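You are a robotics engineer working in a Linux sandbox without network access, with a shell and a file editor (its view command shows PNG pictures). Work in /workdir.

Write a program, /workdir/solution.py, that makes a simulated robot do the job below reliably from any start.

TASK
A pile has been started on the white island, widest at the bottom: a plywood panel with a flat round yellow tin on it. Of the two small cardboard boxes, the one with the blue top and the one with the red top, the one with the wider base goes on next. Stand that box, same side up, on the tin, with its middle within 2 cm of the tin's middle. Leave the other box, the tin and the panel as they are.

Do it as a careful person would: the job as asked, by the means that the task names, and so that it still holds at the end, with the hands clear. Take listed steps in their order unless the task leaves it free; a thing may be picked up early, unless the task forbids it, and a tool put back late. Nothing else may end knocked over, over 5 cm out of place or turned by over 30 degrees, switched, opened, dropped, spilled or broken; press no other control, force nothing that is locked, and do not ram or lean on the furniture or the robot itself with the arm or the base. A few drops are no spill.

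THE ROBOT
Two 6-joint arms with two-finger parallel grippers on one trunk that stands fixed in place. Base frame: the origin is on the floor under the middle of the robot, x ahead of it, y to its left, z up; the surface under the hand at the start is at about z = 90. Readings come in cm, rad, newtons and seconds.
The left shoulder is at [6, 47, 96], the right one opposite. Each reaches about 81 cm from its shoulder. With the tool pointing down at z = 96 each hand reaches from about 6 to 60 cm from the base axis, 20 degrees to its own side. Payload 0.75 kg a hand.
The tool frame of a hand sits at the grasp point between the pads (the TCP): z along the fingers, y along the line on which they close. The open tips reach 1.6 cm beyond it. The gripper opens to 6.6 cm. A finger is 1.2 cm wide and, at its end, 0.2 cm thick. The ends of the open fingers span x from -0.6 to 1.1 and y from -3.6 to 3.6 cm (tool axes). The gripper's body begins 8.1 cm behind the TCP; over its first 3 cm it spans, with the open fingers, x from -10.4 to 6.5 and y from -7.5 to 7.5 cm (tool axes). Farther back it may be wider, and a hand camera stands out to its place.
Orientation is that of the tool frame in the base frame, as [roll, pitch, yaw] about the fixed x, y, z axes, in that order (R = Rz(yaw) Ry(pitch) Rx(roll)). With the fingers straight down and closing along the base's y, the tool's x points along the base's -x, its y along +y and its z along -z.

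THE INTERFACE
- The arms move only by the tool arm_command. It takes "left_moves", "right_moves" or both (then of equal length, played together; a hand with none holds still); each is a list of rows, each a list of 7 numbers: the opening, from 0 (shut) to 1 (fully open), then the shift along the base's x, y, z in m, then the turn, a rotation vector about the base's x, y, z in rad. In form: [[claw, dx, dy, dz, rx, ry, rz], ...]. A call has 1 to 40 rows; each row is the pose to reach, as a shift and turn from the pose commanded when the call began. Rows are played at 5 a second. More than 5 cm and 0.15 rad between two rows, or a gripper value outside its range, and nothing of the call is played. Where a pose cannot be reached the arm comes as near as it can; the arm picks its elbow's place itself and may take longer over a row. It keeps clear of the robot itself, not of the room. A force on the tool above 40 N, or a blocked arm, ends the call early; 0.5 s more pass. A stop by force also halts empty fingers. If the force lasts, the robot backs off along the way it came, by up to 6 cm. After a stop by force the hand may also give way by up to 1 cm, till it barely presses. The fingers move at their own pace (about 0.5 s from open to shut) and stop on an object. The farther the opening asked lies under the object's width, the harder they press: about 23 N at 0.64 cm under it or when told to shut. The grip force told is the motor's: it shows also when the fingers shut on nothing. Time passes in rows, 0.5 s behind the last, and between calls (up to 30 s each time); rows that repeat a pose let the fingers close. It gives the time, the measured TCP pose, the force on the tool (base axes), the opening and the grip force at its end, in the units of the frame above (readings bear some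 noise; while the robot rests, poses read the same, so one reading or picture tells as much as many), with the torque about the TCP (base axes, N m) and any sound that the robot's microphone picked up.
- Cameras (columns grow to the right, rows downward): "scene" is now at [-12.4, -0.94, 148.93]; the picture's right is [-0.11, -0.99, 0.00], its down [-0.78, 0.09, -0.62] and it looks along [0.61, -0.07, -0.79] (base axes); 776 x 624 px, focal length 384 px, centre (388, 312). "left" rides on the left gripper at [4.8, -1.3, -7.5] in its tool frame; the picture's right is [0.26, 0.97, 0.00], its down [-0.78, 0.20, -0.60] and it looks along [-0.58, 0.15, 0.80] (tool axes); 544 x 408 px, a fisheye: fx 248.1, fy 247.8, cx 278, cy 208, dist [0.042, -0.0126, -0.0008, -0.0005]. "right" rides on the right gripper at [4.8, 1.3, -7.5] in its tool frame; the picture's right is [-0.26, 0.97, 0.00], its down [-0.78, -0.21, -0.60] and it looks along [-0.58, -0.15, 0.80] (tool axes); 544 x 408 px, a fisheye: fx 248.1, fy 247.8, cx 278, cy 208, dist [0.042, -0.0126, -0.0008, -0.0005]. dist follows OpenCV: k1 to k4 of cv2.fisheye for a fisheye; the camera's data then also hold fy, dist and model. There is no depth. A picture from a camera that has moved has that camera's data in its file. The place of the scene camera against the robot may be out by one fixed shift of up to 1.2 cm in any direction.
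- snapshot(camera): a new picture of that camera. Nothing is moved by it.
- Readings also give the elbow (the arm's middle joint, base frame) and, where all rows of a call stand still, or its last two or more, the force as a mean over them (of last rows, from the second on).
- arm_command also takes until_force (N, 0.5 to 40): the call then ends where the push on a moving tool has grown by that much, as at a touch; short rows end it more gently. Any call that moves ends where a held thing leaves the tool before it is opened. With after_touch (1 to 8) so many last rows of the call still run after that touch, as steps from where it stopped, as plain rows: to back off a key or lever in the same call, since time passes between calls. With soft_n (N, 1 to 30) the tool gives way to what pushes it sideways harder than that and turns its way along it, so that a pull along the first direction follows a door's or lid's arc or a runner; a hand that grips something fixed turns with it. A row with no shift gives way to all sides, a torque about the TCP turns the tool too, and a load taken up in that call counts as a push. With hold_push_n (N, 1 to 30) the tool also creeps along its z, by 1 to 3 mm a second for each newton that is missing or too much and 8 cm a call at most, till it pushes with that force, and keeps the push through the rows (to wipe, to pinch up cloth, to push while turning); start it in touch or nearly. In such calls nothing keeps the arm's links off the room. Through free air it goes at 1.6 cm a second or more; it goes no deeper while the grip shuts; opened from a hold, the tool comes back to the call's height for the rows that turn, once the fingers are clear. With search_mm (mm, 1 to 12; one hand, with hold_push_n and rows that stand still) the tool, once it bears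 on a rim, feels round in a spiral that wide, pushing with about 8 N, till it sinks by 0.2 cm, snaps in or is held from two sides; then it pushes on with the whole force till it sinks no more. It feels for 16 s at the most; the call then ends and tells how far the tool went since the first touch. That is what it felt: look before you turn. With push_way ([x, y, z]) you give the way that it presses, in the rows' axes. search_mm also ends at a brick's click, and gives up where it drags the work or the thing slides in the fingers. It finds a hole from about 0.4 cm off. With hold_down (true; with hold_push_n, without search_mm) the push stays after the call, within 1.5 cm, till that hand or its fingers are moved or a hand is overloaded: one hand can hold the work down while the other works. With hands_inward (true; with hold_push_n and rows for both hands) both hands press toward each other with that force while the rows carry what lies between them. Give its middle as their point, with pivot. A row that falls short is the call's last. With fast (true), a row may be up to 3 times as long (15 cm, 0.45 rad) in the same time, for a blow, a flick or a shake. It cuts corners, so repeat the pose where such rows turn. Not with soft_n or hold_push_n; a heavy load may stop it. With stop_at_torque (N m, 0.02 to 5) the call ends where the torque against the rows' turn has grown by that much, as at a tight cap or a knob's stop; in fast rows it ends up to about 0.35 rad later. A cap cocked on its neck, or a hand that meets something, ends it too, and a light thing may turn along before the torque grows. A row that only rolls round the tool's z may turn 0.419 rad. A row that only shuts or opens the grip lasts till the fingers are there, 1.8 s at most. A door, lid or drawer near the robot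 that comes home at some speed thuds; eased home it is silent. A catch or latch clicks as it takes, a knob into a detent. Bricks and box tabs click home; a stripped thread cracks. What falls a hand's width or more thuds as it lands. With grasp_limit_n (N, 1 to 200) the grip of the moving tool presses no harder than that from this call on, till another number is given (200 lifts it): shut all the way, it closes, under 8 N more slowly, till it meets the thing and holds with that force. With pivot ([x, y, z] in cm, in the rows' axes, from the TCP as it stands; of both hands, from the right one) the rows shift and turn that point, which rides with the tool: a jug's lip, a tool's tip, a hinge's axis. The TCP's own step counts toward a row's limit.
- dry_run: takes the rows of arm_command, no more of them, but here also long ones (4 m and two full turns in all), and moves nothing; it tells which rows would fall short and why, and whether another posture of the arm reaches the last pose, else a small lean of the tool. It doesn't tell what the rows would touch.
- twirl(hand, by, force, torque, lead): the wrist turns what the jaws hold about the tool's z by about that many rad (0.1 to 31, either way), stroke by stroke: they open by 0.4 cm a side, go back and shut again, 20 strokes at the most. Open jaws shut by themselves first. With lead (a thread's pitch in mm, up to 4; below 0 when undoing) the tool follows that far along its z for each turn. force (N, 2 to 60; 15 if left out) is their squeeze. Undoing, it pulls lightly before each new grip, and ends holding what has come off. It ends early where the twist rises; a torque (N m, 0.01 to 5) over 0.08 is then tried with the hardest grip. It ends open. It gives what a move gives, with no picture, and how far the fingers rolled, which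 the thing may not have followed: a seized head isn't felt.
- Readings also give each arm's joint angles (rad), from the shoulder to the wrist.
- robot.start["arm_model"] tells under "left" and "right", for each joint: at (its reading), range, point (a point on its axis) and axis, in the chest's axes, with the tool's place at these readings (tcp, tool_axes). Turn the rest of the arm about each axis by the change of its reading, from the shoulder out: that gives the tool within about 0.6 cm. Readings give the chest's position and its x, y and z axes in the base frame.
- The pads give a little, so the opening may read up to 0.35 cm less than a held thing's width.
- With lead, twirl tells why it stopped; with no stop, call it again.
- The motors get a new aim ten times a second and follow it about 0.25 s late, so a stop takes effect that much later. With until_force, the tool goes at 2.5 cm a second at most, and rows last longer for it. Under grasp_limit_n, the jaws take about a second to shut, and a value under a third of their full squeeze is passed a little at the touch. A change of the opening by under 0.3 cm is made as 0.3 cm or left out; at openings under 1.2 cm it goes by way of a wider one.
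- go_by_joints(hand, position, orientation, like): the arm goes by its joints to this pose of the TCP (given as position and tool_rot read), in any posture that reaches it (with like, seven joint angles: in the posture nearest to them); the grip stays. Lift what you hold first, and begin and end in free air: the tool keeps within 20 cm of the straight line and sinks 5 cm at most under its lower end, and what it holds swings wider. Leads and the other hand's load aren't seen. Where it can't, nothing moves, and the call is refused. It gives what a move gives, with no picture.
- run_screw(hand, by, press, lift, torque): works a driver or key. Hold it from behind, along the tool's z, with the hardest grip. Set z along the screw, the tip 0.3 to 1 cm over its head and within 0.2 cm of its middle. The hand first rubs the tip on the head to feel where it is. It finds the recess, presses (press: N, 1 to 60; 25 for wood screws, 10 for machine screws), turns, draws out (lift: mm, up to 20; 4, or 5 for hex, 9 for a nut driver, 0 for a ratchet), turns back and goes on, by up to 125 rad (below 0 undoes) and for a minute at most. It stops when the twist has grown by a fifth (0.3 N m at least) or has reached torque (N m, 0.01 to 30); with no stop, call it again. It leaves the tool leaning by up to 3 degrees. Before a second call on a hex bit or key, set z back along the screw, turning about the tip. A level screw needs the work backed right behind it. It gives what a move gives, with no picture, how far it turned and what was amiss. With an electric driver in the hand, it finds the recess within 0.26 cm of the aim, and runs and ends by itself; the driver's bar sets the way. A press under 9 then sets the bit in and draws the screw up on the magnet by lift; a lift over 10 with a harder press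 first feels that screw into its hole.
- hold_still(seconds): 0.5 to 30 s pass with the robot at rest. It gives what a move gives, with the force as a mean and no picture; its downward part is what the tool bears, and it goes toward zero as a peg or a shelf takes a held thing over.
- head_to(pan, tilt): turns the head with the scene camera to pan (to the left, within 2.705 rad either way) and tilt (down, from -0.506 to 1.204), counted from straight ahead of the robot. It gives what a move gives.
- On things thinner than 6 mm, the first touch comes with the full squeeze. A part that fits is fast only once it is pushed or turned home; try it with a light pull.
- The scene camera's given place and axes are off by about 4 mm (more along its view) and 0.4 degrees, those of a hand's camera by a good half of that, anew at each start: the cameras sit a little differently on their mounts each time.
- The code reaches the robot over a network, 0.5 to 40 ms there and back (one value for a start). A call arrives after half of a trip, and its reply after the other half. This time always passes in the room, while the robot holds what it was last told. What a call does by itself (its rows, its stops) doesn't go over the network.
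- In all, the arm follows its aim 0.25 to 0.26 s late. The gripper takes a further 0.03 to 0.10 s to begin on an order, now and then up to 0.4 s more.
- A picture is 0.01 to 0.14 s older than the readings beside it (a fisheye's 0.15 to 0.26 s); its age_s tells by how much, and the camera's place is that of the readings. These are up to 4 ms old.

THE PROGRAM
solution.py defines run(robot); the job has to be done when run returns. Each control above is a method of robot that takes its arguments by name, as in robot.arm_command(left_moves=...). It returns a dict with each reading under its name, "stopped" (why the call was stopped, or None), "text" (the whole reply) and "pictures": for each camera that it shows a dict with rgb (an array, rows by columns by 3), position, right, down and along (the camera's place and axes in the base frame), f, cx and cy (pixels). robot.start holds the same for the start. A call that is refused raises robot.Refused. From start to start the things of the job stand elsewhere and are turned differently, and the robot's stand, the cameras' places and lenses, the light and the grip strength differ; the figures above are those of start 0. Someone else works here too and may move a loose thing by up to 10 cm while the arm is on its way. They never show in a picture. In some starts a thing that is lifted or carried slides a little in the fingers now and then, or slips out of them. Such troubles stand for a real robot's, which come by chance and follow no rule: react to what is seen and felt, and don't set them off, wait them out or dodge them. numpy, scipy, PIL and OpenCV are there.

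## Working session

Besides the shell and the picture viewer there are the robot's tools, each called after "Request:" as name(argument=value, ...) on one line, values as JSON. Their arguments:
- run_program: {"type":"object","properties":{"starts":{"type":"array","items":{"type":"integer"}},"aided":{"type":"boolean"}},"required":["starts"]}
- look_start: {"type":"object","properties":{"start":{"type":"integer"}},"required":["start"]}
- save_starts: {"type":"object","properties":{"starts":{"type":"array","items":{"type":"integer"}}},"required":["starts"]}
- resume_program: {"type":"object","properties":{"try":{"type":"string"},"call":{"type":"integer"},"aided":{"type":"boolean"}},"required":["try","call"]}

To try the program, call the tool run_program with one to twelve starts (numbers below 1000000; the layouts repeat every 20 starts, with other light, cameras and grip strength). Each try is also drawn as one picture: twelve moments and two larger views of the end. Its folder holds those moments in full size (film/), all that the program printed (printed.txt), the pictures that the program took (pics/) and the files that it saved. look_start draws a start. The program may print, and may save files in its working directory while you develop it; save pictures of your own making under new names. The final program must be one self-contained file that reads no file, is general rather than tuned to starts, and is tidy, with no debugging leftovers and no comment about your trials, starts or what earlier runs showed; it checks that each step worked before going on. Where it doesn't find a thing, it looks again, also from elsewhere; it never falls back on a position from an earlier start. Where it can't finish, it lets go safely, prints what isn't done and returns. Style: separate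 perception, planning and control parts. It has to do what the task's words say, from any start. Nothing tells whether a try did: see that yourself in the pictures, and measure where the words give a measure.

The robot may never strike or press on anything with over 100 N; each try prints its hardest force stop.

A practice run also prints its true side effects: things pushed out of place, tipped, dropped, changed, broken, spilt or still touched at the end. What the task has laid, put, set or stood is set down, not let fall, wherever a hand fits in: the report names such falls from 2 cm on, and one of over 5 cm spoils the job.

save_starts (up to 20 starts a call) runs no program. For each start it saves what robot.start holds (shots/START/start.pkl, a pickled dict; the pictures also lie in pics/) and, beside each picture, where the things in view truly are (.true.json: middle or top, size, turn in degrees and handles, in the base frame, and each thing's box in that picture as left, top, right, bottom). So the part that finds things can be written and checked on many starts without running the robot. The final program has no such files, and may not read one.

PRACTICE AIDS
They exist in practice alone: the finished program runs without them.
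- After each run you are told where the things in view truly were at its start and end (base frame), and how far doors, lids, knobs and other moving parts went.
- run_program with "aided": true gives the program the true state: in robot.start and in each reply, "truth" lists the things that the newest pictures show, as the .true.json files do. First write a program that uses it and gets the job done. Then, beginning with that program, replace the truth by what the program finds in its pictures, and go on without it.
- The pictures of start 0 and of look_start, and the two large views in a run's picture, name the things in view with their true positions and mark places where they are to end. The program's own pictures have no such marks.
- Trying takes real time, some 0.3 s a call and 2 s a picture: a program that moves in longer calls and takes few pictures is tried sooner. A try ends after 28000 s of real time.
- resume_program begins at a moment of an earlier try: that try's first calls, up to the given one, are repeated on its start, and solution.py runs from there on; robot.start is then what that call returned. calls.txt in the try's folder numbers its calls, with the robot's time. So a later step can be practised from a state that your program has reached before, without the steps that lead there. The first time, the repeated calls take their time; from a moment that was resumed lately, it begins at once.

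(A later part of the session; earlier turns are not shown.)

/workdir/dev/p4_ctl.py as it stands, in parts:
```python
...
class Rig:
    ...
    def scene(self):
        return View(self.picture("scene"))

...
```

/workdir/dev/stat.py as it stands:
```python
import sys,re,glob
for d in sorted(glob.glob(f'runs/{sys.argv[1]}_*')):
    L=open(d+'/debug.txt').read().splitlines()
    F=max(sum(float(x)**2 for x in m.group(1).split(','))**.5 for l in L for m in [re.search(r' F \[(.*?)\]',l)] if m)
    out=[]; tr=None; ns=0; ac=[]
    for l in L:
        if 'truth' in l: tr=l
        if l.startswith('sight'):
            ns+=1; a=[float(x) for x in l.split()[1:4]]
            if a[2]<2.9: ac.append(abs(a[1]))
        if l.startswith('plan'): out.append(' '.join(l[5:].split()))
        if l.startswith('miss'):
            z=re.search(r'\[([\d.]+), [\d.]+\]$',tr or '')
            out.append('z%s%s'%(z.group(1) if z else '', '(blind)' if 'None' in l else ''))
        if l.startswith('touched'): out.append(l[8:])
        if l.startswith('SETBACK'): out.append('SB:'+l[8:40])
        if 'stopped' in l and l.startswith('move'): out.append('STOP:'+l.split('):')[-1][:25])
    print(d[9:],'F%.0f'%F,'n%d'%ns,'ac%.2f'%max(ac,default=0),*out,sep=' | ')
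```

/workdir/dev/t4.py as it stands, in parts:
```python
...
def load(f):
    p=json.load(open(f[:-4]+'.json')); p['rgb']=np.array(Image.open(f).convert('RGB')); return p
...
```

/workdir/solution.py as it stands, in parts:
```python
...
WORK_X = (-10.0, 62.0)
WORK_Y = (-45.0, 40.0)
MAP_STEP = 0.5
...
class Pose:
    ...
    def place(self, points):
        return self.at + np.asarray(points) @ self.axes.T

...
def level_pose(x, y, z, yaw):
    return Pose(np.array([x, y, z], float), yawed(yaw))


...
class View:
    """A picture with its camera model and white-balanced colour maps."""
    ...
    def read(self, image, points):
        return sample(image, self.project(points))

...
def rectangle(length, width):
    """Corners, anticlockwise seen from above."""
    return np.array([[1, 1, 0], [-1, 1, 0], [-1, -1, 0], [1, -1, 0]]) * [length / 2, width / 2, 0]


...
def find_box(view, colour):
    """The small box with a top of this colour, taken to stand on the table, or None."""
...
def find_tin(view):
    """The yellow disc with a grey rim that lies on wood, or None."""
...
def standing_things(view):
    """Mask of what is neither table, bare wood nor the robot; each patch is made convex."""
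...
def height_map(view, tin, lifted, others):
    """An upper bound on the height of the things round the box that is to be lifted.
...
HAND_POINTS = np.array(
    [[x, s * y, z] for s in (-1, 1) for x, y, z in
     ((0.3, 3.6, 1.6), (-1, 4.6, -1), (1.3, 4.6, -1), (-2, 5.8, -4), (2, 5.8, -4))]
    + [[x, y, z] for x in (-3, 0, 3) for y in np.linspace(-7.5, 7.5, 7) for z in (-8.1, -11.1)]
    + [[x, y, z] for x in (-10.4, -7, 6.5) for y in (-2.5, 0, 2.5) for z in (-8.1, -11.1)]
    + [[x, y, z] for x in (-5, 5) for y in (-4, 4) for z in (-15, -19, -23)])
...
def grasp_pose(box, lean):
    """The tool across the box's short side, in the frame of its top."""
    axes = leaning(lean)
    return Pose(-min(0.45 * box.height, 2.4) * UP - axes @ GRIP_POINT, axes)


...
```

```bash
cd /workdir; python3 dev/stat.py 012; grep -v truth runs/012_start114/debug.txt | cut -c1-220; grep truth runs/012_start114/debug.txt | uniq
```

```text
start102 | F27 | n6 | ac0.08 | right [135.23 42. 90.23] cost 5.6 z 98.9 | z94.3 | True gap 0.10 | z93.1
start108 | F20 | n6 | ac0.06 | left [-44.96 32. -14.96] cost 7.0 z 98.8 | z96.4 | True gap -0.15 | z93.1
start109 | F28 | n21 | ac0.30 | right [135.48 42. 90.48] cost 5.6 z 98.8 | STOP: the held thing left the  | SB:the box slipped out of the finge | right [128.25 42. 83.25] cost 5.6 z 98.8 | STOP: the held thing left the  | SB:the box slipped out of the finge | right [122.73 42. 92.73] cost 4.8 z 99.6 | z94.1 | True gap 0.28 | z93.1
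start114 | F30 | n16 | ac0.20 | right [-44.38 26. 35.62] cost 9.8 z 98.9 | SB:the box is not where it was seen | right [-43.38 32. 36.62] cost 16.3 z 98.9 | STOP: the held thing left the  | SB:the box slipped out of the finge | right [-45.4 26. 34.6] cost 12.0 z 98.9 | z95.0(blind) | True gap -0.20 | z93.1(blind)
start128 | F20 | n6 | ac0.09 | left [-44.79 32. -14.79] cost 7.0 z 98.8 | z96.5 | True gap -0.17 | z93.1
start148 | F21 | n6 | ac0.08 | left [-45.06 32. -15.06] cost 7.2 z 98.8 | z96.3 | True gap -0.22 | z93.1
move right 8 at [ 20.07 -34.78 117.15] err [0.07 0.25 0.15] dq [  8.   9. -12.  -1.   4.   7.] F [8.5, 5.7, 9.6] w 6.61 0.1 t 2.4 
move left 17 at [ 19.97  35.19 117.7 ] err [-0.04  0.21  0.69] dq [-21.  -0. -25.  13.  18. -15.] F [5.0, -6.5, 10.0] w 6.61 0.1 t 6.4 
found [array([ 27.82, -17.66,  95.1 ,   8.51,   6.08]), array([ 5.61,  0.11, 98.4 ,  7.1 ,  4.61])] Tin(top=array([24.91,  8.93, 93.2 ]), radius=np.float64(4.062116933214417))
survey [ 27.82 -17.66  95.1 ] yaw 136 [8.51 6.08 5.1 ] other [ 5.61  0.11 98.4 ] tin [24.91  8.93 93.2 ] True
plan right [-44.38  26.    35.62] cost 9.8 z 98.9
move right 25 at [ 26.98 -17.19 106.22] err [-0.34 -0.07 -0.52] dq [-2. 10.  2. 19. 13.  2.] F [1.7, 2.1, 6.9] w 6.61 0.0 t 14.9 
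unmoved [0.01 0.01 0.01]
sight 0.17 -0.67 12.35 [-3.    1.38 -1.79] box by arm [ 27.82 -17.16  95.19] skew [-0.47  1.49  0.  ]
move right 5 at [ 27.35 -16.63 100.42] err [ 0.17 -0.02 -0.  ] dq [-4.  4. -4. -2.  3. -8.] F [1.7, 2.9, 6.3] w 6.61 0.0 t 17.1 
sight 0.34 0.06 6.63 [-0.52  0.23 -0.32] box by arm [ 27.62 -16.98  95.13] skew [-0.47  2.1   0.  ]
move right 3 at [ 27.14 -16.55  97.92] err [ 0.08 -0.1   0.19] dq [-5. -6. -1.  5.  0. -9.] F [0.6, 2.9, 7.3] w 6.61 0.0 t 18.4 
sight -6.10 -3.96 4.13 [ 0.29  0.76 -1.22] box by arm [ 34.9  -18.13  95.12] skew [0.06 2.1  0.  ]
SETBACK the box is not where it was seen
move right 6 at [ 27.11 -16.42 102.69] err [-0.1   0.16 -0.23] dq [ 6. 10. -3. -4.  4.  7.] F [1.3, -0.9, -9.1] w 6.61 0.0 t 20.2 
move right 5 at [ 27.19 -16.19 112.13] err [0.14 0.26 0.12] dq [ -2.   7. -14.   2.  -1. -10.] F [-5.9, -16.3, -11.4] w 6.61 0.1 t 21.7 
move right 30 at [ 20.13 -35.29 117.61] err [ 0.11 -0.27  0.6 ] dq [  2.  19. -35. -18.  39.   9.] F [6.6, 7.2, 8.7] w 6.61 0.2 t 28.3 
found [array([ 35.34, -19.29,  95.  ,   8.5 ,   6.12]), array([ 5.61,  0.11, 98.4 ,  7.11,  4.6 ])] Tin(top=array([24.91,  8.92, 93.2 ]), radius=np.float64(4.0649498744818064))
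survey [ 35.25 -19.26  95.1 ] yaw 137 [8.51 6.08 5.1 ] other [ 5.61  0.11 98.4 ] tin [24.91  8.92 93.2 ] True
plan right [-43.38  32.    36.62] cost 16.3 z 98.9
move right 26 at [ 34.34 -18.6  106.09] err [-0.22  0.02 -0.53] dq [-2. 14. -5. 16. 15. -3.] F [0.9, 3.4, 6.4] w 6.61 0.1 t 37.0 
unmoved [0.   0.02 0.01]
sight 0.30 -0.38 12.21 [-3.14  2.34 -1.98] box by arm [ 34.94 -18.73  95.28] skew [0.07 2.29 0.  ]
move right 5 at [ 34.16 -18.24 100.28] err [-0.21 -0.05 -0.11] dq [ 5. -2.  7. -1.  1.  3.] F [2.4, 2.5, 6.2] w 6.61 0.1 t 39.1 
sight 0.13 -0.23 6.54 [-0.28  0.19 -0.66] box by arm [ 34.86 -18.57  95.16] skew [0.07 2.62 0.  ]
move right 7 at [ 34.26 -18.17  97.66] err [ 0.08 -0.18 -0.07] dq [-3. -3.  7. -2. -5.  0.] F [1.9, 3.0, 6.0] w 6.58 0.1 t 41.1 
sight 0.18 -0.18 3.99 [ 0.02 -0.1  -0.25] box by arm [ 34.9  -18.49  95.09] skew [-0.04  2.7   0.  ]
move right 2 at [ 34.19 -17.96  97.32] err [-0.01 -0.02  0.08] dq [-3. -4. -0.  6. -1. -6.] F [-8.9, -13.8, -1.4] w 6.58 0.0 t 42.1 
sight 0.03 -0.08 3.53 [0.17 0.23 0.13] box by arm [ 34.88 -18.44  95.21] skew [0.11 2.39 0.  ]
move right 5 at [ 34.26 -17.66  95.85] err [-0.03  0.19 -0.03] dq [ 4.  7. -7. -3.  5. -1.] F [-1.0, 0.9, 5.7] w 6.58 0.0 t 43.7 
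sight -0.08 0.15 2.08 [ 0.04 -0.24  0.19] box by arm [ 34.89 -18.4   95.2 ] skew [0.18 2.31 0.  ]
move right 5 at [ 34.38 -18.04  94.44] err [ 0.13 -0.2   0.08] dq [-4. -8.  9. -5. -9.  6.] F [-0.6, 4.9, 7.5] w 6.58 0.0 t 45.4 
sight 0.28 -0.06 0.68 [ 0.82 -0.17 -0.2 ] box by arm [ 34.88 -18.38  95.18] skew [0.36 2.03 0.  ]
move right 3 at [ 34.01 -17.91  93.7 ] err [-0.12 -0.09 -0.03] dq [-1. -3.  4.  6.  0. -4.] F [-5.6, -11.9, 0.4] w 6.61 0.1 t 46.6 
sight -0.06 -0.20 -0.05 [-0.34  0.01 -0.06] box by arm [ 34.84 -18.37  95.17] skew [0.03 1.84 0.  ]
move right 5 at [ 34.03 -17.82  93.7 ] err [-0.02  0.12  0.03] dq [ 2.  2. -4.  0.  2.  2.] F [-4.1, -9.5, 0.9] w 5.91 12.4 t 48.6 
move right 5 at [ 34.04 -17.76  96.89] err [-0.03 -0.02 -0.59] dq [-1. 16. -2.  3.  5. -3.] F [0.0, -0.5, -12.1] w 5.91 13.0 t 50.2 
hold [-0.01 -0.    0.  ] [0.18 0.01 0.02]
move right 13 at [ 30.62 -15.57  97.91] err [ 2.77 -6.79  0.42] dq [-125.  -54.   65.   30.  117.  218.] F [1.0, 3.4, 0.7] w 4.4 0.1 t 52.1 stopped in row 5 (right hand): the held thing left the tool; the commanded pose 
move right 5 at [ 30.58 -15.68  97.9 ] err [-0.05 -0.14 -0.03] dq [0. 0. 2. 0. 5. 7.] F [1.5, 3.5, 2.4] w 1.18 0.1 t 53.7 
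move right 5 at [ 30.57 -15.71  97.88] err [0. 0. 0.] dq [0. 0. 0. 0. 0. 0.] F [0.7, 3.2, 1.1] w 0.0 0.1 t 55.2 
SETBACK the box slipped out of the fingers
move right 6 at [ 30.62 -15.83 102.39] err [ 0.06 -0.14 -0.58] dq [-2.  9.  9. -2. -2.  1.] F [0.3, -0.9, -9.2] w 0.0 0.1 t 57.0 
move right 5 at [ 30.74 -15.57 112.07] err [0.1  0.3  0.14] dq [ -0.  13. -23.  -0.   9.  -4.] F [-5.9, -17.4, -11.6] w 0.0 0.0 t 58.5 
move right 32 at [ 20.08 -35.09 117.73] err [ 0.1  -0.1   0.77] dq [ 16.  26. -46. -25.  46.  23.] F [6.6, 8.0, 9.0] w 6.61 0.0 t 65.5 
found [array([ 32.51, -18.54,  95.1 ,   8.51,   6.11]), array([ 5.64,  0.11, 98.3 ,  7.12,  4.61])] Tin(top=array([24.91,  8.92, 93.2 ]), radius=np.float64(4.063651687214035))
survey [ 32.51 -18.54  95.1 ] yaw 135 [8.51 6.08 5.1 ] other [ 5.64  0.11 98.3 ] tin [24.91  8.92 93.2 ] True
plan right [-45.4  26.   34.6] cost 12.0 z 98.9
move right 26 at [ 31.95 -18.05 106.27] err [-0.03 -0.04 -0.52] dq [ -8.  15.  -6.  16.  13. -14.] F [0.1, 2.7, 6.6] w 6.61 0.0 t 73.6 
unmoved [0.   0.01 0.01]
sight 0.56 -0.34 12.38 [-3.11  2.66 -1.29] box by arm [ 32.26 -17.98  95.2 ] skew [0.53 2.26 0.  ]
move right 5 at [ 31.52 -17.57 100.25] err [-0.21 -0.19 -0.16] dq [ 5. -5. 15. -6. -3.  8.] F [1.2, 3.3, 6.8] w 6.61 0.0 t 75.6 
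sight 0.10 -0.26 6.50 [-0.61 -0.25 -0.75] box by arm [ 32.18 -17.86  95.09] skew [0.08 2.8  0.  ]
move right 7 at [ 31.58 -17.29  97.81] err [-0.05  0.11  0.1 ] dq [ 1. -1. -3.  3.  1. -5.] F [0.1, 3.8, 6.7] w 6.61 0.1 t 77.6 
sight 0.03 -0.06 3.99 [ 0.11  0.23 -0.03] box by arm [ 32.17 -17.76  95.16] skew [0.21 2.76 0.  ]
move right 5 at [ 31.46 -17.33  96.19] err [-0.12 -0.16 -0.09] dq [ 0. -6. 11.  1. -5.  7.] F [1.7, 3.3, 6.5] w 6.61 0.1 t 79.2 
sight 0.01 -0.18 2.42 [ 0.17  0.1  -0.19] box by arm [ 32.14 -17.72  95.11] skew [0.24 2.71 0.  ]
move right 5 at [ 31.64 -17.27  94.77] err [ 0.07 -0.03  0.08] dq [-2. -3.  2. -1. -3. -3.] F [1.1, 3.9, 7.6] w 6.61 0.1 t 80.8 
sight 0.11 -0.01 0.98 [ 0.45 -0.05 -0.04] box by arm [ 32.14 -17.71  95.13] skew [0.34 2.41 0.  ]
move right 3 at [ 31.52 -17.27  93.56] err [-0.06 -0.07 -0.23] dq [-1.  8. -4.  5.  9. -2.] F [-1.0, -4.5, 4.3] w 6.61 0.1 t 82.0 
sight 0.02 -0.14 -0.19 [-0.8  -0.48 -0.2 ] box by arm [ 32.16 -17.7   95.09] skew [0.09 2.11 0.  ]
move right 5 at [ 31.52 -17.24  93.55] err [-0.03  0.04  0.02] dq [ 2.  0.  0. -2.  0.  5.] F [-2.9, -6.2, 2.8] w 5.91 11.1 t 84.2 
move right 6 at [ 31.33 -16.82  97.45] err [ 0.08  0.23 -0.23] dq [ -1.  15. -14.   4.   6.  -8.] F [-0.3, -1.9, -12.0] w 5.91 11.1 t 86.0 
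hold [-0.02 -0.01  0.  ] [ 0.41 -0.32  0.1 ]
move right 13 at [26.01 -7.94 97.5 ] err [ 0.03 -0.27 -0.22] dq [ -4.  -8.  17.   3. -12.   0.] F [-3.8, -17.0, -4.8] w 5.91 11.7 t 89.4 
hold [ 0.01 -0.   -0.  ] [ 0.12 -0.07 -0.11]
move right 7 at [24.71 -2.3  99.32] err [-0.09  0.16 -0.14] dq [-3.  4. -6. 15. -2. -5.] F [-2.2, -16.2, -4.8] w 5.91 11.4 t 91.6 
hold [-0.02  0.01  0.01] [-0.76 -0.53  0.04]
move right 14 at [23.47  8.08 98.89] err [ 0.14  0.07 -0.77] dq [ -9.  13.  -2.  23.  -4. -12.] F [-5.3, -24.6, -6.4] w 5.91 11.5 t 95.2 
hold [ 0.01 -0.01  0.  ] [0.16 0.15 0.05]
miss arm [ 25.13   9.03 100.11] scene None tin [24.91  8.92 93.2 ]
move right 2 at [23.32  8.01 98.76] err [ 0.1   0.05 -0.1 ] dq [-1.  4. -4. -2.  1.  1.] F [6.5, 29.3, 2.0] w 5.91 11.4 t 96.5 
move right 3 at [23.18  7.82 97.91] err [-0.16 -0.18 -0.28] dq [ 2. -5. 16. -0. -6. -1.] F [0.6, 7.2, 4.5] w 5.91 11.6 t 97.7 
move right 9 at [23.2   7.88 96.86] err [ 0.02  0.09 -1.06] dq [  2.   0.  40. -17. -49.  16.] F [1.4, 4.4, 4.5] w 5.91 11.6 t 100.0 
move right 9 at [23.27  7.99 96.75] err [ 0.08  0.11 -0.07] dq [  0.   0.   5.  -6. -12.   5.] F [0.5, 14.3, 14.6] w 5.94 11.7 t 102.3 
hold [ 0.06 -0.11 -0.11] [2.61 0.19 0.72]
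touched True gap -0.20
miss arm [24.79  9.01 98.1 ] scene None tin [24.91  8.92 93.2 ]
move right 5 at [23.11  7.88 96.46] err [-0.15 -0.14 -0.36] dq [ 0.  0.  9.  7. -2.  5.] F [0.7, 3.2, 5.8] w 6.61 0.0 t 104.3 
move right 6 at [ 23.19   7.82 100.05] err [ 0.11 -0.04 -1.39] dq [-2. 17. 12. -1. -7.  5.] F [-0.6, -3.0, -10.0] w 6.61 0.0 t 106.0 
move right 3 at [ 23.17   8.03 101.51] err [0.07 0.15 0.08] dq [ -2.   7. -14.   4.   6.  -6.] F [0.3, -1.5, -9.3] w 6.61 0.0 t 107.2 
move right 6 at [ 21.55   2.8  112.6 ] err [-0.01  0.3   0.59] dq [  2.  16. -44.  -0.  23.  -5.] F [0.2, 0.4, -9.6] w 6.61 0.1 t 108.9 
move right 40 at [ 22.44 -32.   118.07] err [2.43 3.03 1.08] dq [  67.  131. -136.  -43.    6. -351.] F [7.1, 8.9, 10.2] w 6.61 0.0 t 117.6 
move right 6 at [ 20.26 -35.26 117.79] err [ 0.22 -0.25  0.81] dq [-20.  36. -54.   1.  60. -11.] F [7.2, 7.8, 9.5] w 6.61 0.0 t 119.3 
found [array([ 23.17,   7.84, 100.1 ,   8.14,   5.73]), array([ 5.65,  0.11, 98.3 ,  7.12,  4.62])] Tin(top=array([24.91,  8.92, 93.2 ]), radius=np.float64(4.063651687214035))
survey [24.54  8.14 98.3 ] yaw 33 [8.51 6.08 5.1 ] other [ 5.65  0.11 98.3 ] tin [24.91  8.92 93.2 ] True
   truth [27.5, -17.6, 92.5] -45.0 0 [90.0, 95.0]
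   truth [32.4, -18.7, 92.5] -45.0 0 [90.0, 95.0]
   truth [34.8, -19.2, 92.5] -44.0 0 [90.0, 95.0]
   truth [34.7, -19.3, 92.5] -44.0 0 [90.0, 95.0]
   truth [34.6, -19.2, 95.7] -46.0 1 [93.1, 98.3]
   truth [34.7, -19.2, 95.7] -46.0 1 [93.1, 98.3]
   truth [32.1, -18.5, 92.5] -46.0 0 [90.0, 95.0]
   truth [32.0, -18.6, 92.5] -46.0 0 [90.0, 95.0]
   truth [31.8, -18.1, 96.4] -48.0 1 [93.8, 98.9]
   truth [26.9, -9.0, 96.3] -20.0 1 [93.7, 98.9]
   truth [26.9, -8.9, 96.3] -19.0 1 [93.8, 98.9]
   truth [25.8, -3.1, 98.1] -2.0 2 [95.4, 100.7]
   truth [24.6, 7.8, 97.6] 33.0 3 [94.9, 100.3]
   truth [24.6, 7.8, 97.7] 33.0 3 [95.0, 100.4]
   truth [24.4, 7.7, 95.6] 32.0 0 [93.1, 98.1]
```

View /workdir/runs/012_start114/film.png

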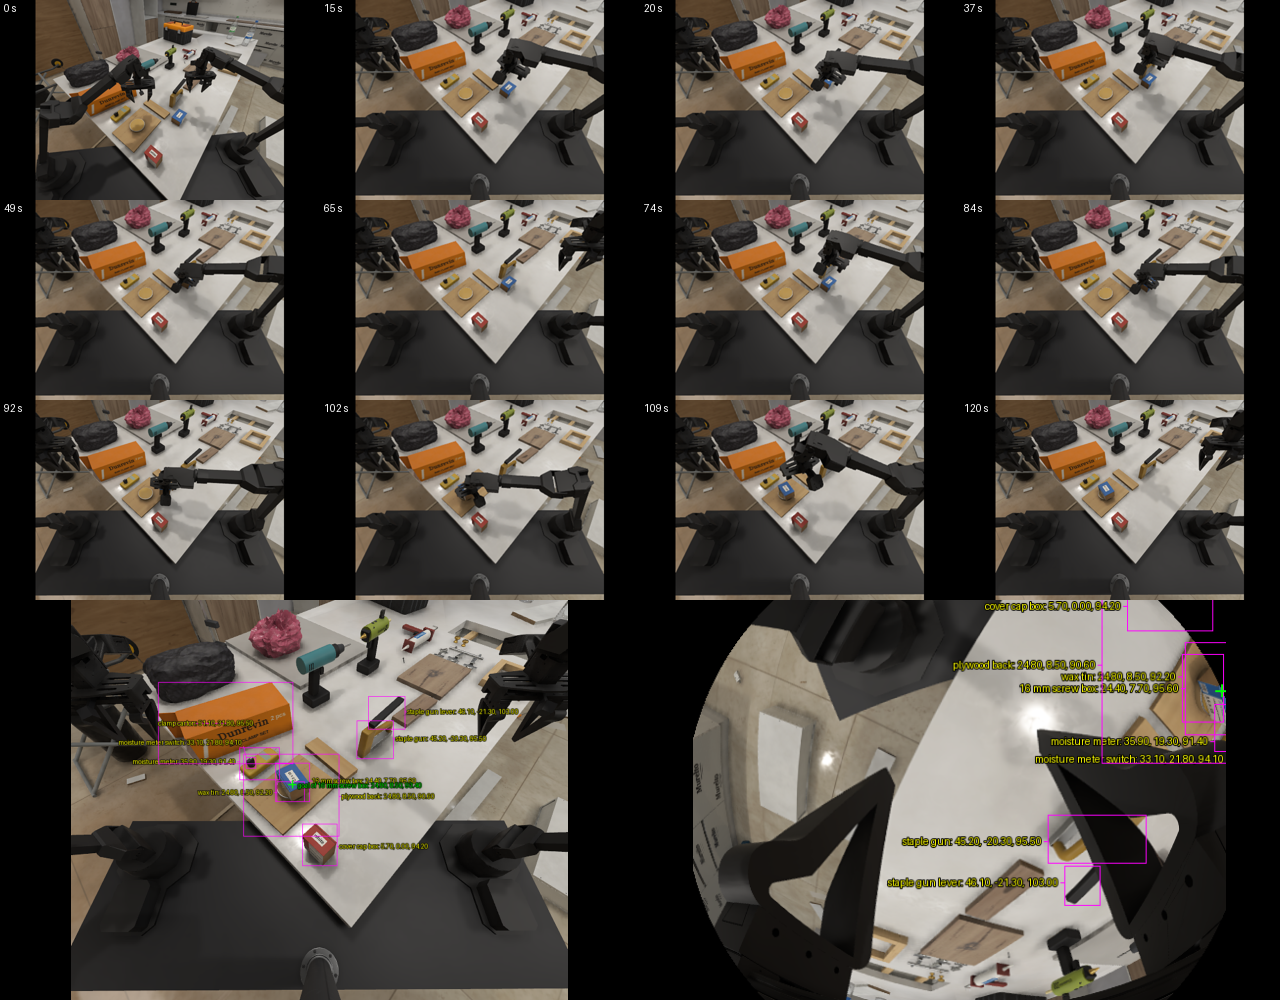

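```bash
cd /workdir; ls runs/012_start114/pics/*scene.png; python3 - <<'E'
import glob,json,numpy as np
from PIL import Image,ImageDraw
fs=sorted(glob.glob('runs/012_start114/pics/*scene.png'))
tiles=[]
for f in fs:
    im=Image.open(f).convert('RGB').crop((430,120,590,280)).resize((320,320),Image.BICUBIC); ImageDraw.Draw(im).text((3,3),f.split('/')[-1],fill='red'); tiles.append(im)
W=Image.new('RGB',(320*4,320*((len(tiles)+3)//4)))
for i,t in enumerate(tiles): W.paste(t,(320*(i%4),320*(i//4)))
W.save('dev/g.png')
E
ls runs/012_start114/pics | head -8
```

```text
runs/012_start114/pics/000_scene.png
runs/012_start114/pics/005_scene.png
runs/012_start114/pics/008_scene.png
runs/012_start114/pics/020_scene.png
runs/012_start114/pics/023_scene.png
runs/012_start114/pics/043_scene.png
runs/012_start114/pics/053_scene.png
runs/012_start114/pics/056_scene.png
runs/012_start114/pics/074_scene.png
runs/012_start114/pics/077_scene.png
runs/012_start114/pics/080_scene.png
runs/012_start114/pics/083_scene.png
runs/012_start114/pics/084_scene.png
runs/012_start114/pics/091_scene.png
runs/012_start114/pics/101_scene.png
000_left.json
000_left.png
000_right.json
000_right.png
000_scene.json
000_scene.png
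005_scene.json
005_scene.png
```

View /workdir/dev/g.png

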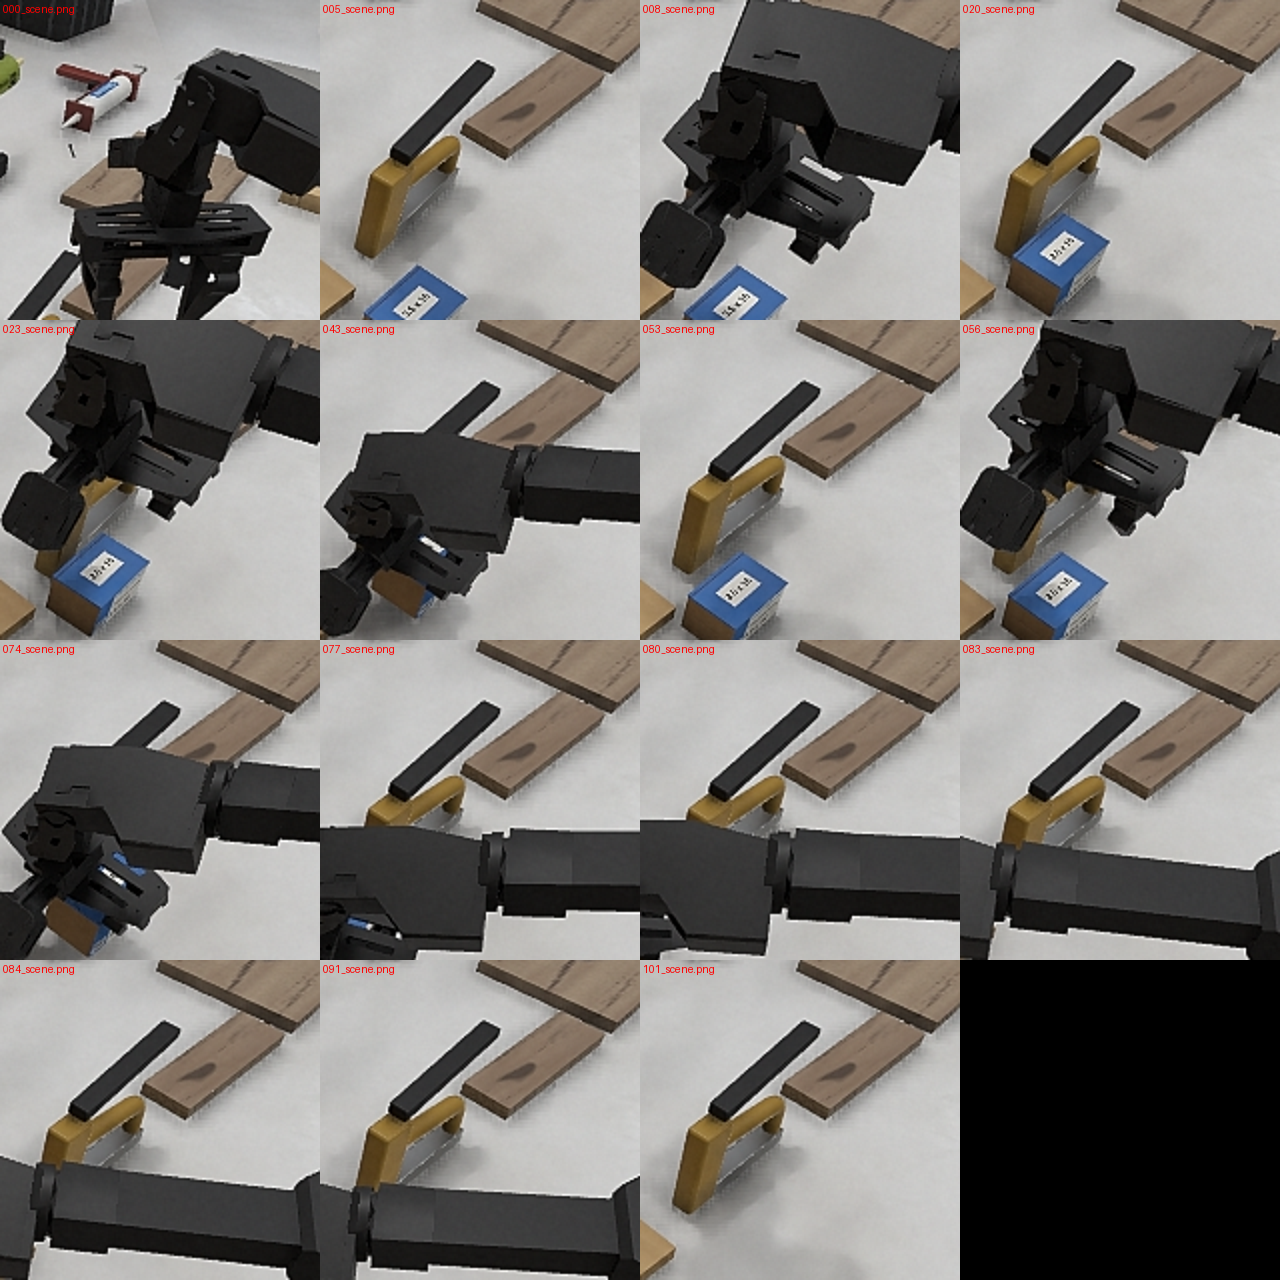

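```bash
cd /workdir; cat dev/t4.py; cat dev/crop.py; ls runs/012_start114/pics/*right.png; python3 - <<'E'
import json
t=json.load(open('shots/14/pics/000_scene.true.json')) if __import__('os').path.exists('shots/14/pics/000_scene.true.json') else None
for k in (t if isinstance(t,list) else t.get('things',t)): print(k)
E
```

```text
import sys,json
from PIL import Image
exec(open('solution.py').read())
np.set_printoptions(precision=2,suppress=True,linewidth=170)
def load(f):
    p=json.load(open(f[:-4]+'.json')); p['rgb']=np.array(Image.open(f).convert('RGB')); return p
if __name__=='__main__':
  for f in sys.argv[1:]:
    v=View(load(f)); b=find_box(v,'blue'); b=b and moved_along_sight(v,b,98.2); print(f,b and (b.top,round(b.length,2),round(b.width,2)),find_tin(v))
import sys,json,numpy as np
from PIL import Image,ImageDraw
# usage: crop.py x y z half files...
c=np.array(list(map(float,sys.argv[1:4]))); h=int(sys.argv[4]); fs=sys.argv[5:]; n=min(len(fs),4); S=380
W=Image.new('RGB',(S*n,S*((len(fs)+n-1)//n)))
for i,f in enumerate(fs):
    p=json.load(open(f[:-4]+'.json')); im=Image.open(f).convert('RGB')
    if 'scene' in f:
        q=(c-p['position'])@np.c_[p['right'],p['down'],p['along']]; u=q[:2]/q[2]*p['f']+[p['cx'],p['cy']]
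        im=im.crop((int(u[0])-h,int(u[1])-h,int(u[0])+h,int(u[1])+h)).resize((S,S),Image.BICUBIC)
    else: im=im.resize((S,S*3//4),Image.BICUBIC)
    ImageDraw.Draw(im).text((3,3),f[5:],fill=(255,0,255)); W.paste(im,(S*(i%n),S*(i//n)))
W.save('dev/g.png')
runs/012_start114/pics/000_right.png
runs/012_start114/pics/009_right.png
runs/012_start114/pics/011_right.png
runs/012_start114/pics/013_right.png
runs/012_start114/pics/024_right.png
runs/012_start114/pics/026_right.png
runs/012_start114/pics/028_right.png
runs/012_start114/pics/031_right.png
runs/012_start114/pics/033_right.png
runs/012_start114/pics/035_right.png
runs/012_start114/pics/037_right.png
runs/012_start114/pics/040_right.png
runs/012_start114/pics/042_right.png
runs/012_start114/pics/057_right.png
runs/012_start114/pics/059_right.png
runs/012_start114/pics/061_right.png
runs/012_start114/pics/064_right.png
runs/012_start114/pics/066_right.png
runs/012_start114/pics/068_right.png
runs/012_start114/pics/071_right.png
runs/012_start114/pics/073_right.png
runs/012_start114/pics/076_right.png
runs/012_start114/pics/079_right.png
runs/012_start114/pics/082_right.png
runs/012_start114/pics/090_right.png
{'name': '16 mm screw box', 'centre': [27.5, -17.6, 92.5], 'size': [8.5, 6.0, 5.0], 'yaw': -45.0, 'tilt': 0, 'foot_top_z': [90.0, 95.0], 'box': [425, 206, 484, 270]}
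{'name': 'wax tin', 'centre': [24.7, 8.5, 92.2], 'size': [9.0, 9.0, 2.0], 'yaw': -135.0, 'tilt': 0, 'foot_top_z': [91.2, 93.1], 'box': [279, 243, 334, 291]}
{'name': 'staple gun lever', 'centre': [45.9, -21.0, 103.0], 'handles': [[48.6, -23.5, 103.5]], 'moves': 'turns', 'axis': [0.67, 0.74, 0.0], 'pivot': [40.4, -16.1, 101.8], 'now': -0.0, 'shut_open': [0.0, 22.0], 'box': [433, 83, 489, 149]}
{'name': 'staple gun', 'centre': [44.9, -20.1, 95.5], 'size': [2.8, 17.6, 11.0], 'yaw': -132.0, 'tilt': 0, 'foot_top_z': [90.0, 101.0], 'box': [419, 129, 474, 205]}
{'name': 'plywood back', 'centre': [24.7, 8.5, 90.6], 'size': [24.0, 18.0, 1.2], 'yaw': -43.0, 'tilt': 0, 'foot_top_z': [90.0, 91.2], 'box': [221, 204, 390, 353]}
{'name': 'moisture meter switch', 'centre': [33.1, 21.8, 94.1], 'handles': [[33.1, 21.8, 94.7]], 'moves': 'turns', 'axis': [0.0, 0.0, -1.0], 'pivot': [33.1, 21.8, 92.8], 'now': 0.0, 'shut_open': [0.0, 90.0], 'box': [217, 217, 236, 237]}
{'name': 'plywood cleat', 'centre': [37.8, -3.9, 90.9], 'size': [20.0, 6.0, 1.8], 'yaw': -138.0, 'tilt': 0, 'foot_top_z': [90.0, 91.8], 'box': [323, 171, 422, 247]}
{'name': 'moisture meter', 'centre': [35.9, 19.3, 91.4], 'size': [5.5, 14.5, 2.8], 'yaw': -132.0, 'tilt': 0, 'foot_top_z': [90.0, 92.8], 'box': [208, 197, 279, 259]}
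{'name': 'cover cap box', 'centre': [5.7, 0.0, 94.2], 'size': [7.0, 4.5, 8.5], 'yaw': -135.0, 'tilt': 0, 'foot_top_z': [90.0, 98.5], 'box': [334, 324, 395, 395]}
{'name': 'clamp carton', 'centre': [51.1, 31.8, 95.5], 'size': [40.0, 17.5, 11.0], 'yaw': -60.0, 'tilt': 0, 'foot_top_z': [90.0, 101.0], 'box': [79, 72, 298, 238]}
{'name': 'oak rail', 'centre': [64.0, -39.2, 90.9], 'size': [22.0, 7.0, 1.8], 'yaw': -47.0, 'tilt': 0, 'foot_top_z': [90.0, 91.8], 'box': [473, 74, 552, 141]}
{'name': 'cordless drill', 'centre': [72.1, 0.0, 99.6], 'size': [7.0, 17.0, 19.3], 'yaw': 41.0, 'tilt': 0, 'foot_top_z': [90.0, 109.3], 'box': [298, 0, 369, 112]}
```

```bash
cd /workdir; P=runs/012_start114/pics; python3 dev/crop.py 0 0 0 0 $P/024_right.png $P/026_right.png $P/028_right.png $P/031_right.png $P/033_right.png $P/035_right.png $P/037_right.png $P/042_right.png; cp dev/g.png dev/g1.png
cat > dev/t10.py <<'E'
import sys,json
from PIL import Image
exec(open('solution.py').read())
import matplotlib; matplotlib.use('Agg'); import matplotlib.pyplot as plt
def load(f):
    p=json.load(open(f[:-4]+'.json')); p['rgb']=np.array(Image.open(f).convert('RGB')); return p
v=View(load(sys.argv[1])); b=find_box(v,'blue'); o=find_box(v,'red'); tin=find_tin(v); H=height_map(v,tin,b,[o])
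fig,ax=plt.subplots(1,2,figsize=(14,7))
ax[0].imshow(load(sys.argv[1])['rgb']); ax[0].contour(standing_things(v),[.5],colors='m',linewidths=.7); ax[0].set_xlim(380,600); ax[0].set_ylim(300,100)
m=ax[1].imshow(H,extent=[WORK_Y[0],WORK_Y[1],WORK_X[0],WORK_X[1]],origin='lower'); plt.colorbar(m)
for p,l,w in ((b.pose,b.length,b.width),(level_pose(44.9,-20.1,0,np.radians(-132)),2.8,17.6)):
    c=p.place(rectangle(l,w))[[0,1,2,3,0]]; ax[1].plot(c[:,1],c[:,0],'r')
ax[1].set_xlim(5,-35); ax[1].set_ylim(20,60)
plt.tight_layout(); plt.savefig('dev/g.png',dpi=80)
E
python3 dev/t10.py $P/020_scene.png
```

```text
Traceback (most recent call last):
  File "/workdir/dev/t10.py", line 4, in <module>
    import matplotlib; matplotlib.use('Agg'); import matplotlib.pyplot as plt
    ^^^^^^^^^^^^^^^^^
ModuleNotFoundError: No module named 'matplotlib'
```

View /workdir/dev/g1.png

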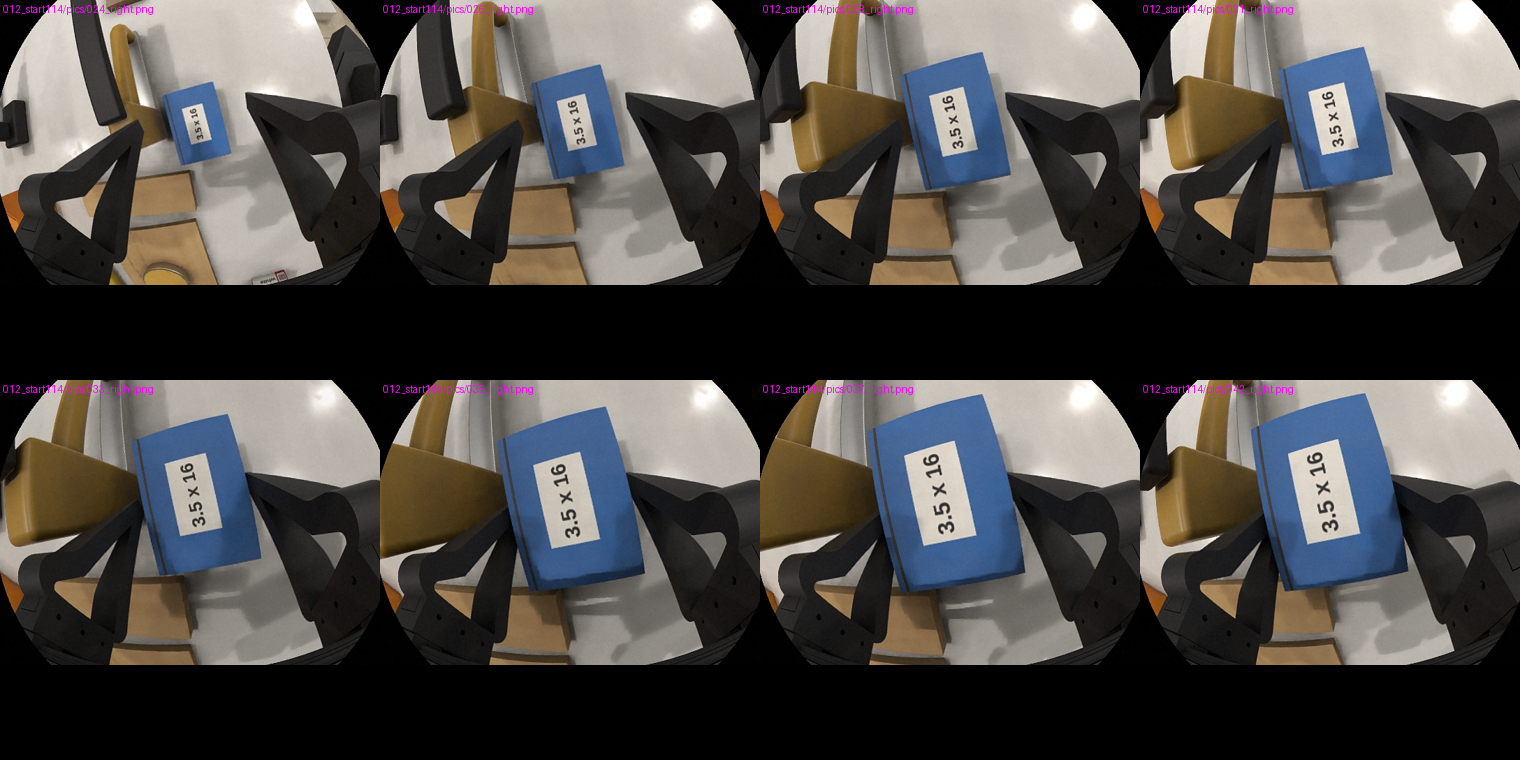

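View /workdir/dev/g.png

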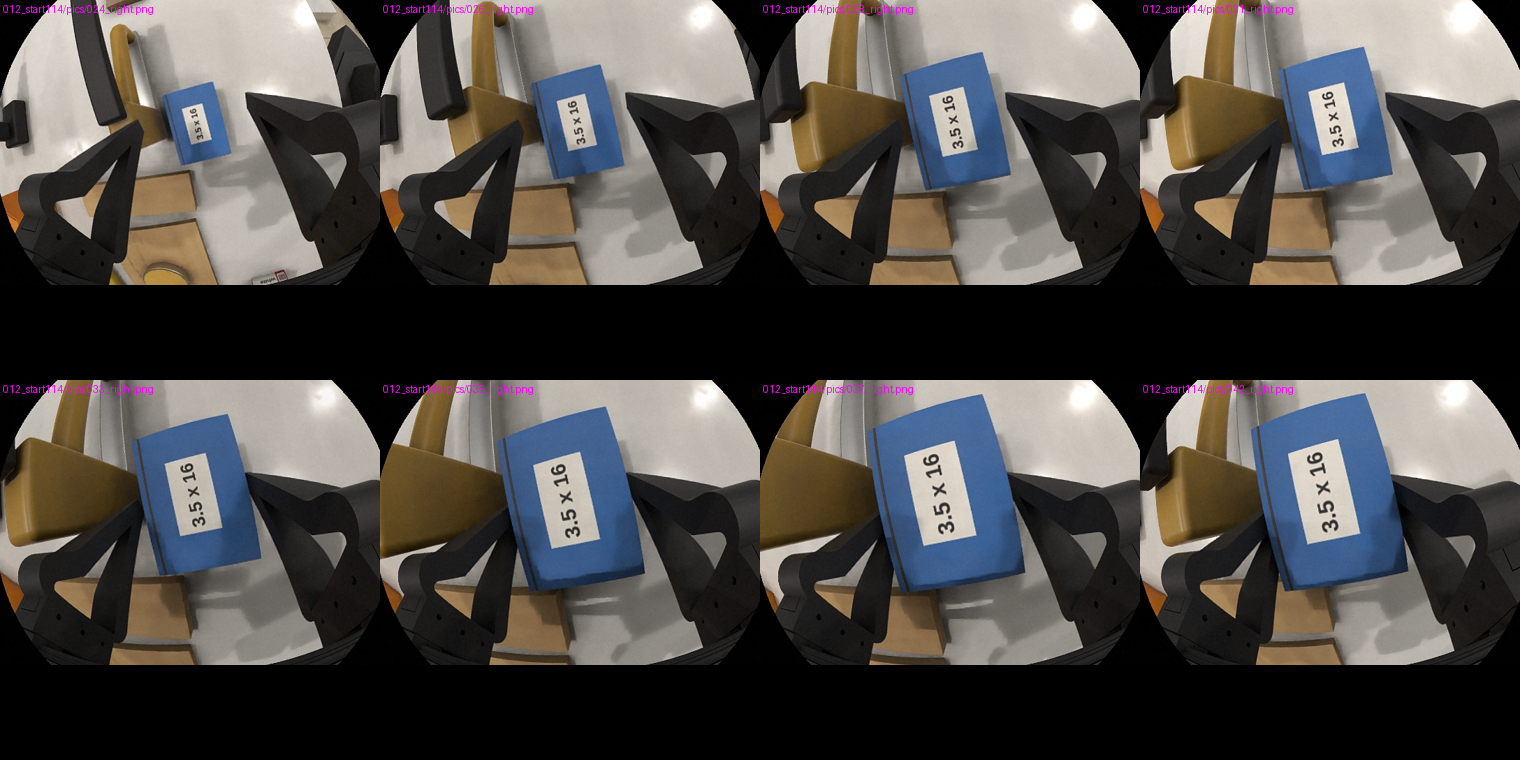

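```bash
cd /workdir; cat > dev/t10.py <<'E'
import sys,json
from PIL import Image
exec(open('solution.py').read())
def load(f):
    p=json.load(open(f[:-4]+'.json')); p['rgb']=np.array(Image.open(f).convert('RGB')); return p
pic=load(sys.argv[1]); v=View(pic); b=find_box(v,'blue'); o=find_box(v,'red'); tin=find_tin(v); H=height_map(v,tin,b,[o])
a=cv2.resize(pic['rgb'][100:300,380:580],None,fx=3.5,fy=3.5,interpolation=cv2.INTER_CUBIC)
m=cv2.resize(standing_things(v)[100:300,380:580],None,fx=3.5,fy=3.5,interpolation=cv2.INTER_NEAREST)
cv2.drawContours(a,cv2.findContours(m,cv2.RETR_LIST,cv2.CHAIN_APPROX_NONE)[0],-1,(255,0,255),1)
S=700/40
def px(p): return np.stack([(5-p[...,1])*S,(60-p[...,0])*S],-1)
u,w=np.meshgrid(np.arange(700),np.arange(700)); X=60-w/S; Y=5-u/S
h=ndimage.map_coordinates(H,[(X-WORK_X[0])/MAP_STEP,(Y-WORK_Y[0])/MAP_STEP],order=0)
g=np.ascontiguousarray(cv2.applyColorMap((h*15).astype(np.uint8),cv2.COLORMAP_VIRIDIS)[...,::-1])
for p,l,wd in ((b.pose,b.length,b.width),(level_pose(45.3,-20.0,0,np.radians(-132)),2.8,17.6)):
    cv2.polylines(g,[px(p.place(rectangle(l,wd))).astype(np.int32)],True,(255,0,0),2)
T=level_pose(*b.top,np.radians(-43.4))*grasp_pose(b,np.radians(32))
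for q in T.place(HAND_POINTS): cv2.circle(g,tuple(px(q).astype(int).tolist()),3,(255,255,255),-1); cv2.putText(g,'%.0f'%(q[2]-90),tuple((px(q)+4).astype(int).tolist()),0,.35,(255,255,255))
Image.fromarray(np.hstack([a,g])).save('dev/g.png')
E
python3 dev/t10.py runs/012_start114/pics/020_scene.png
```

```text
(no output)
```

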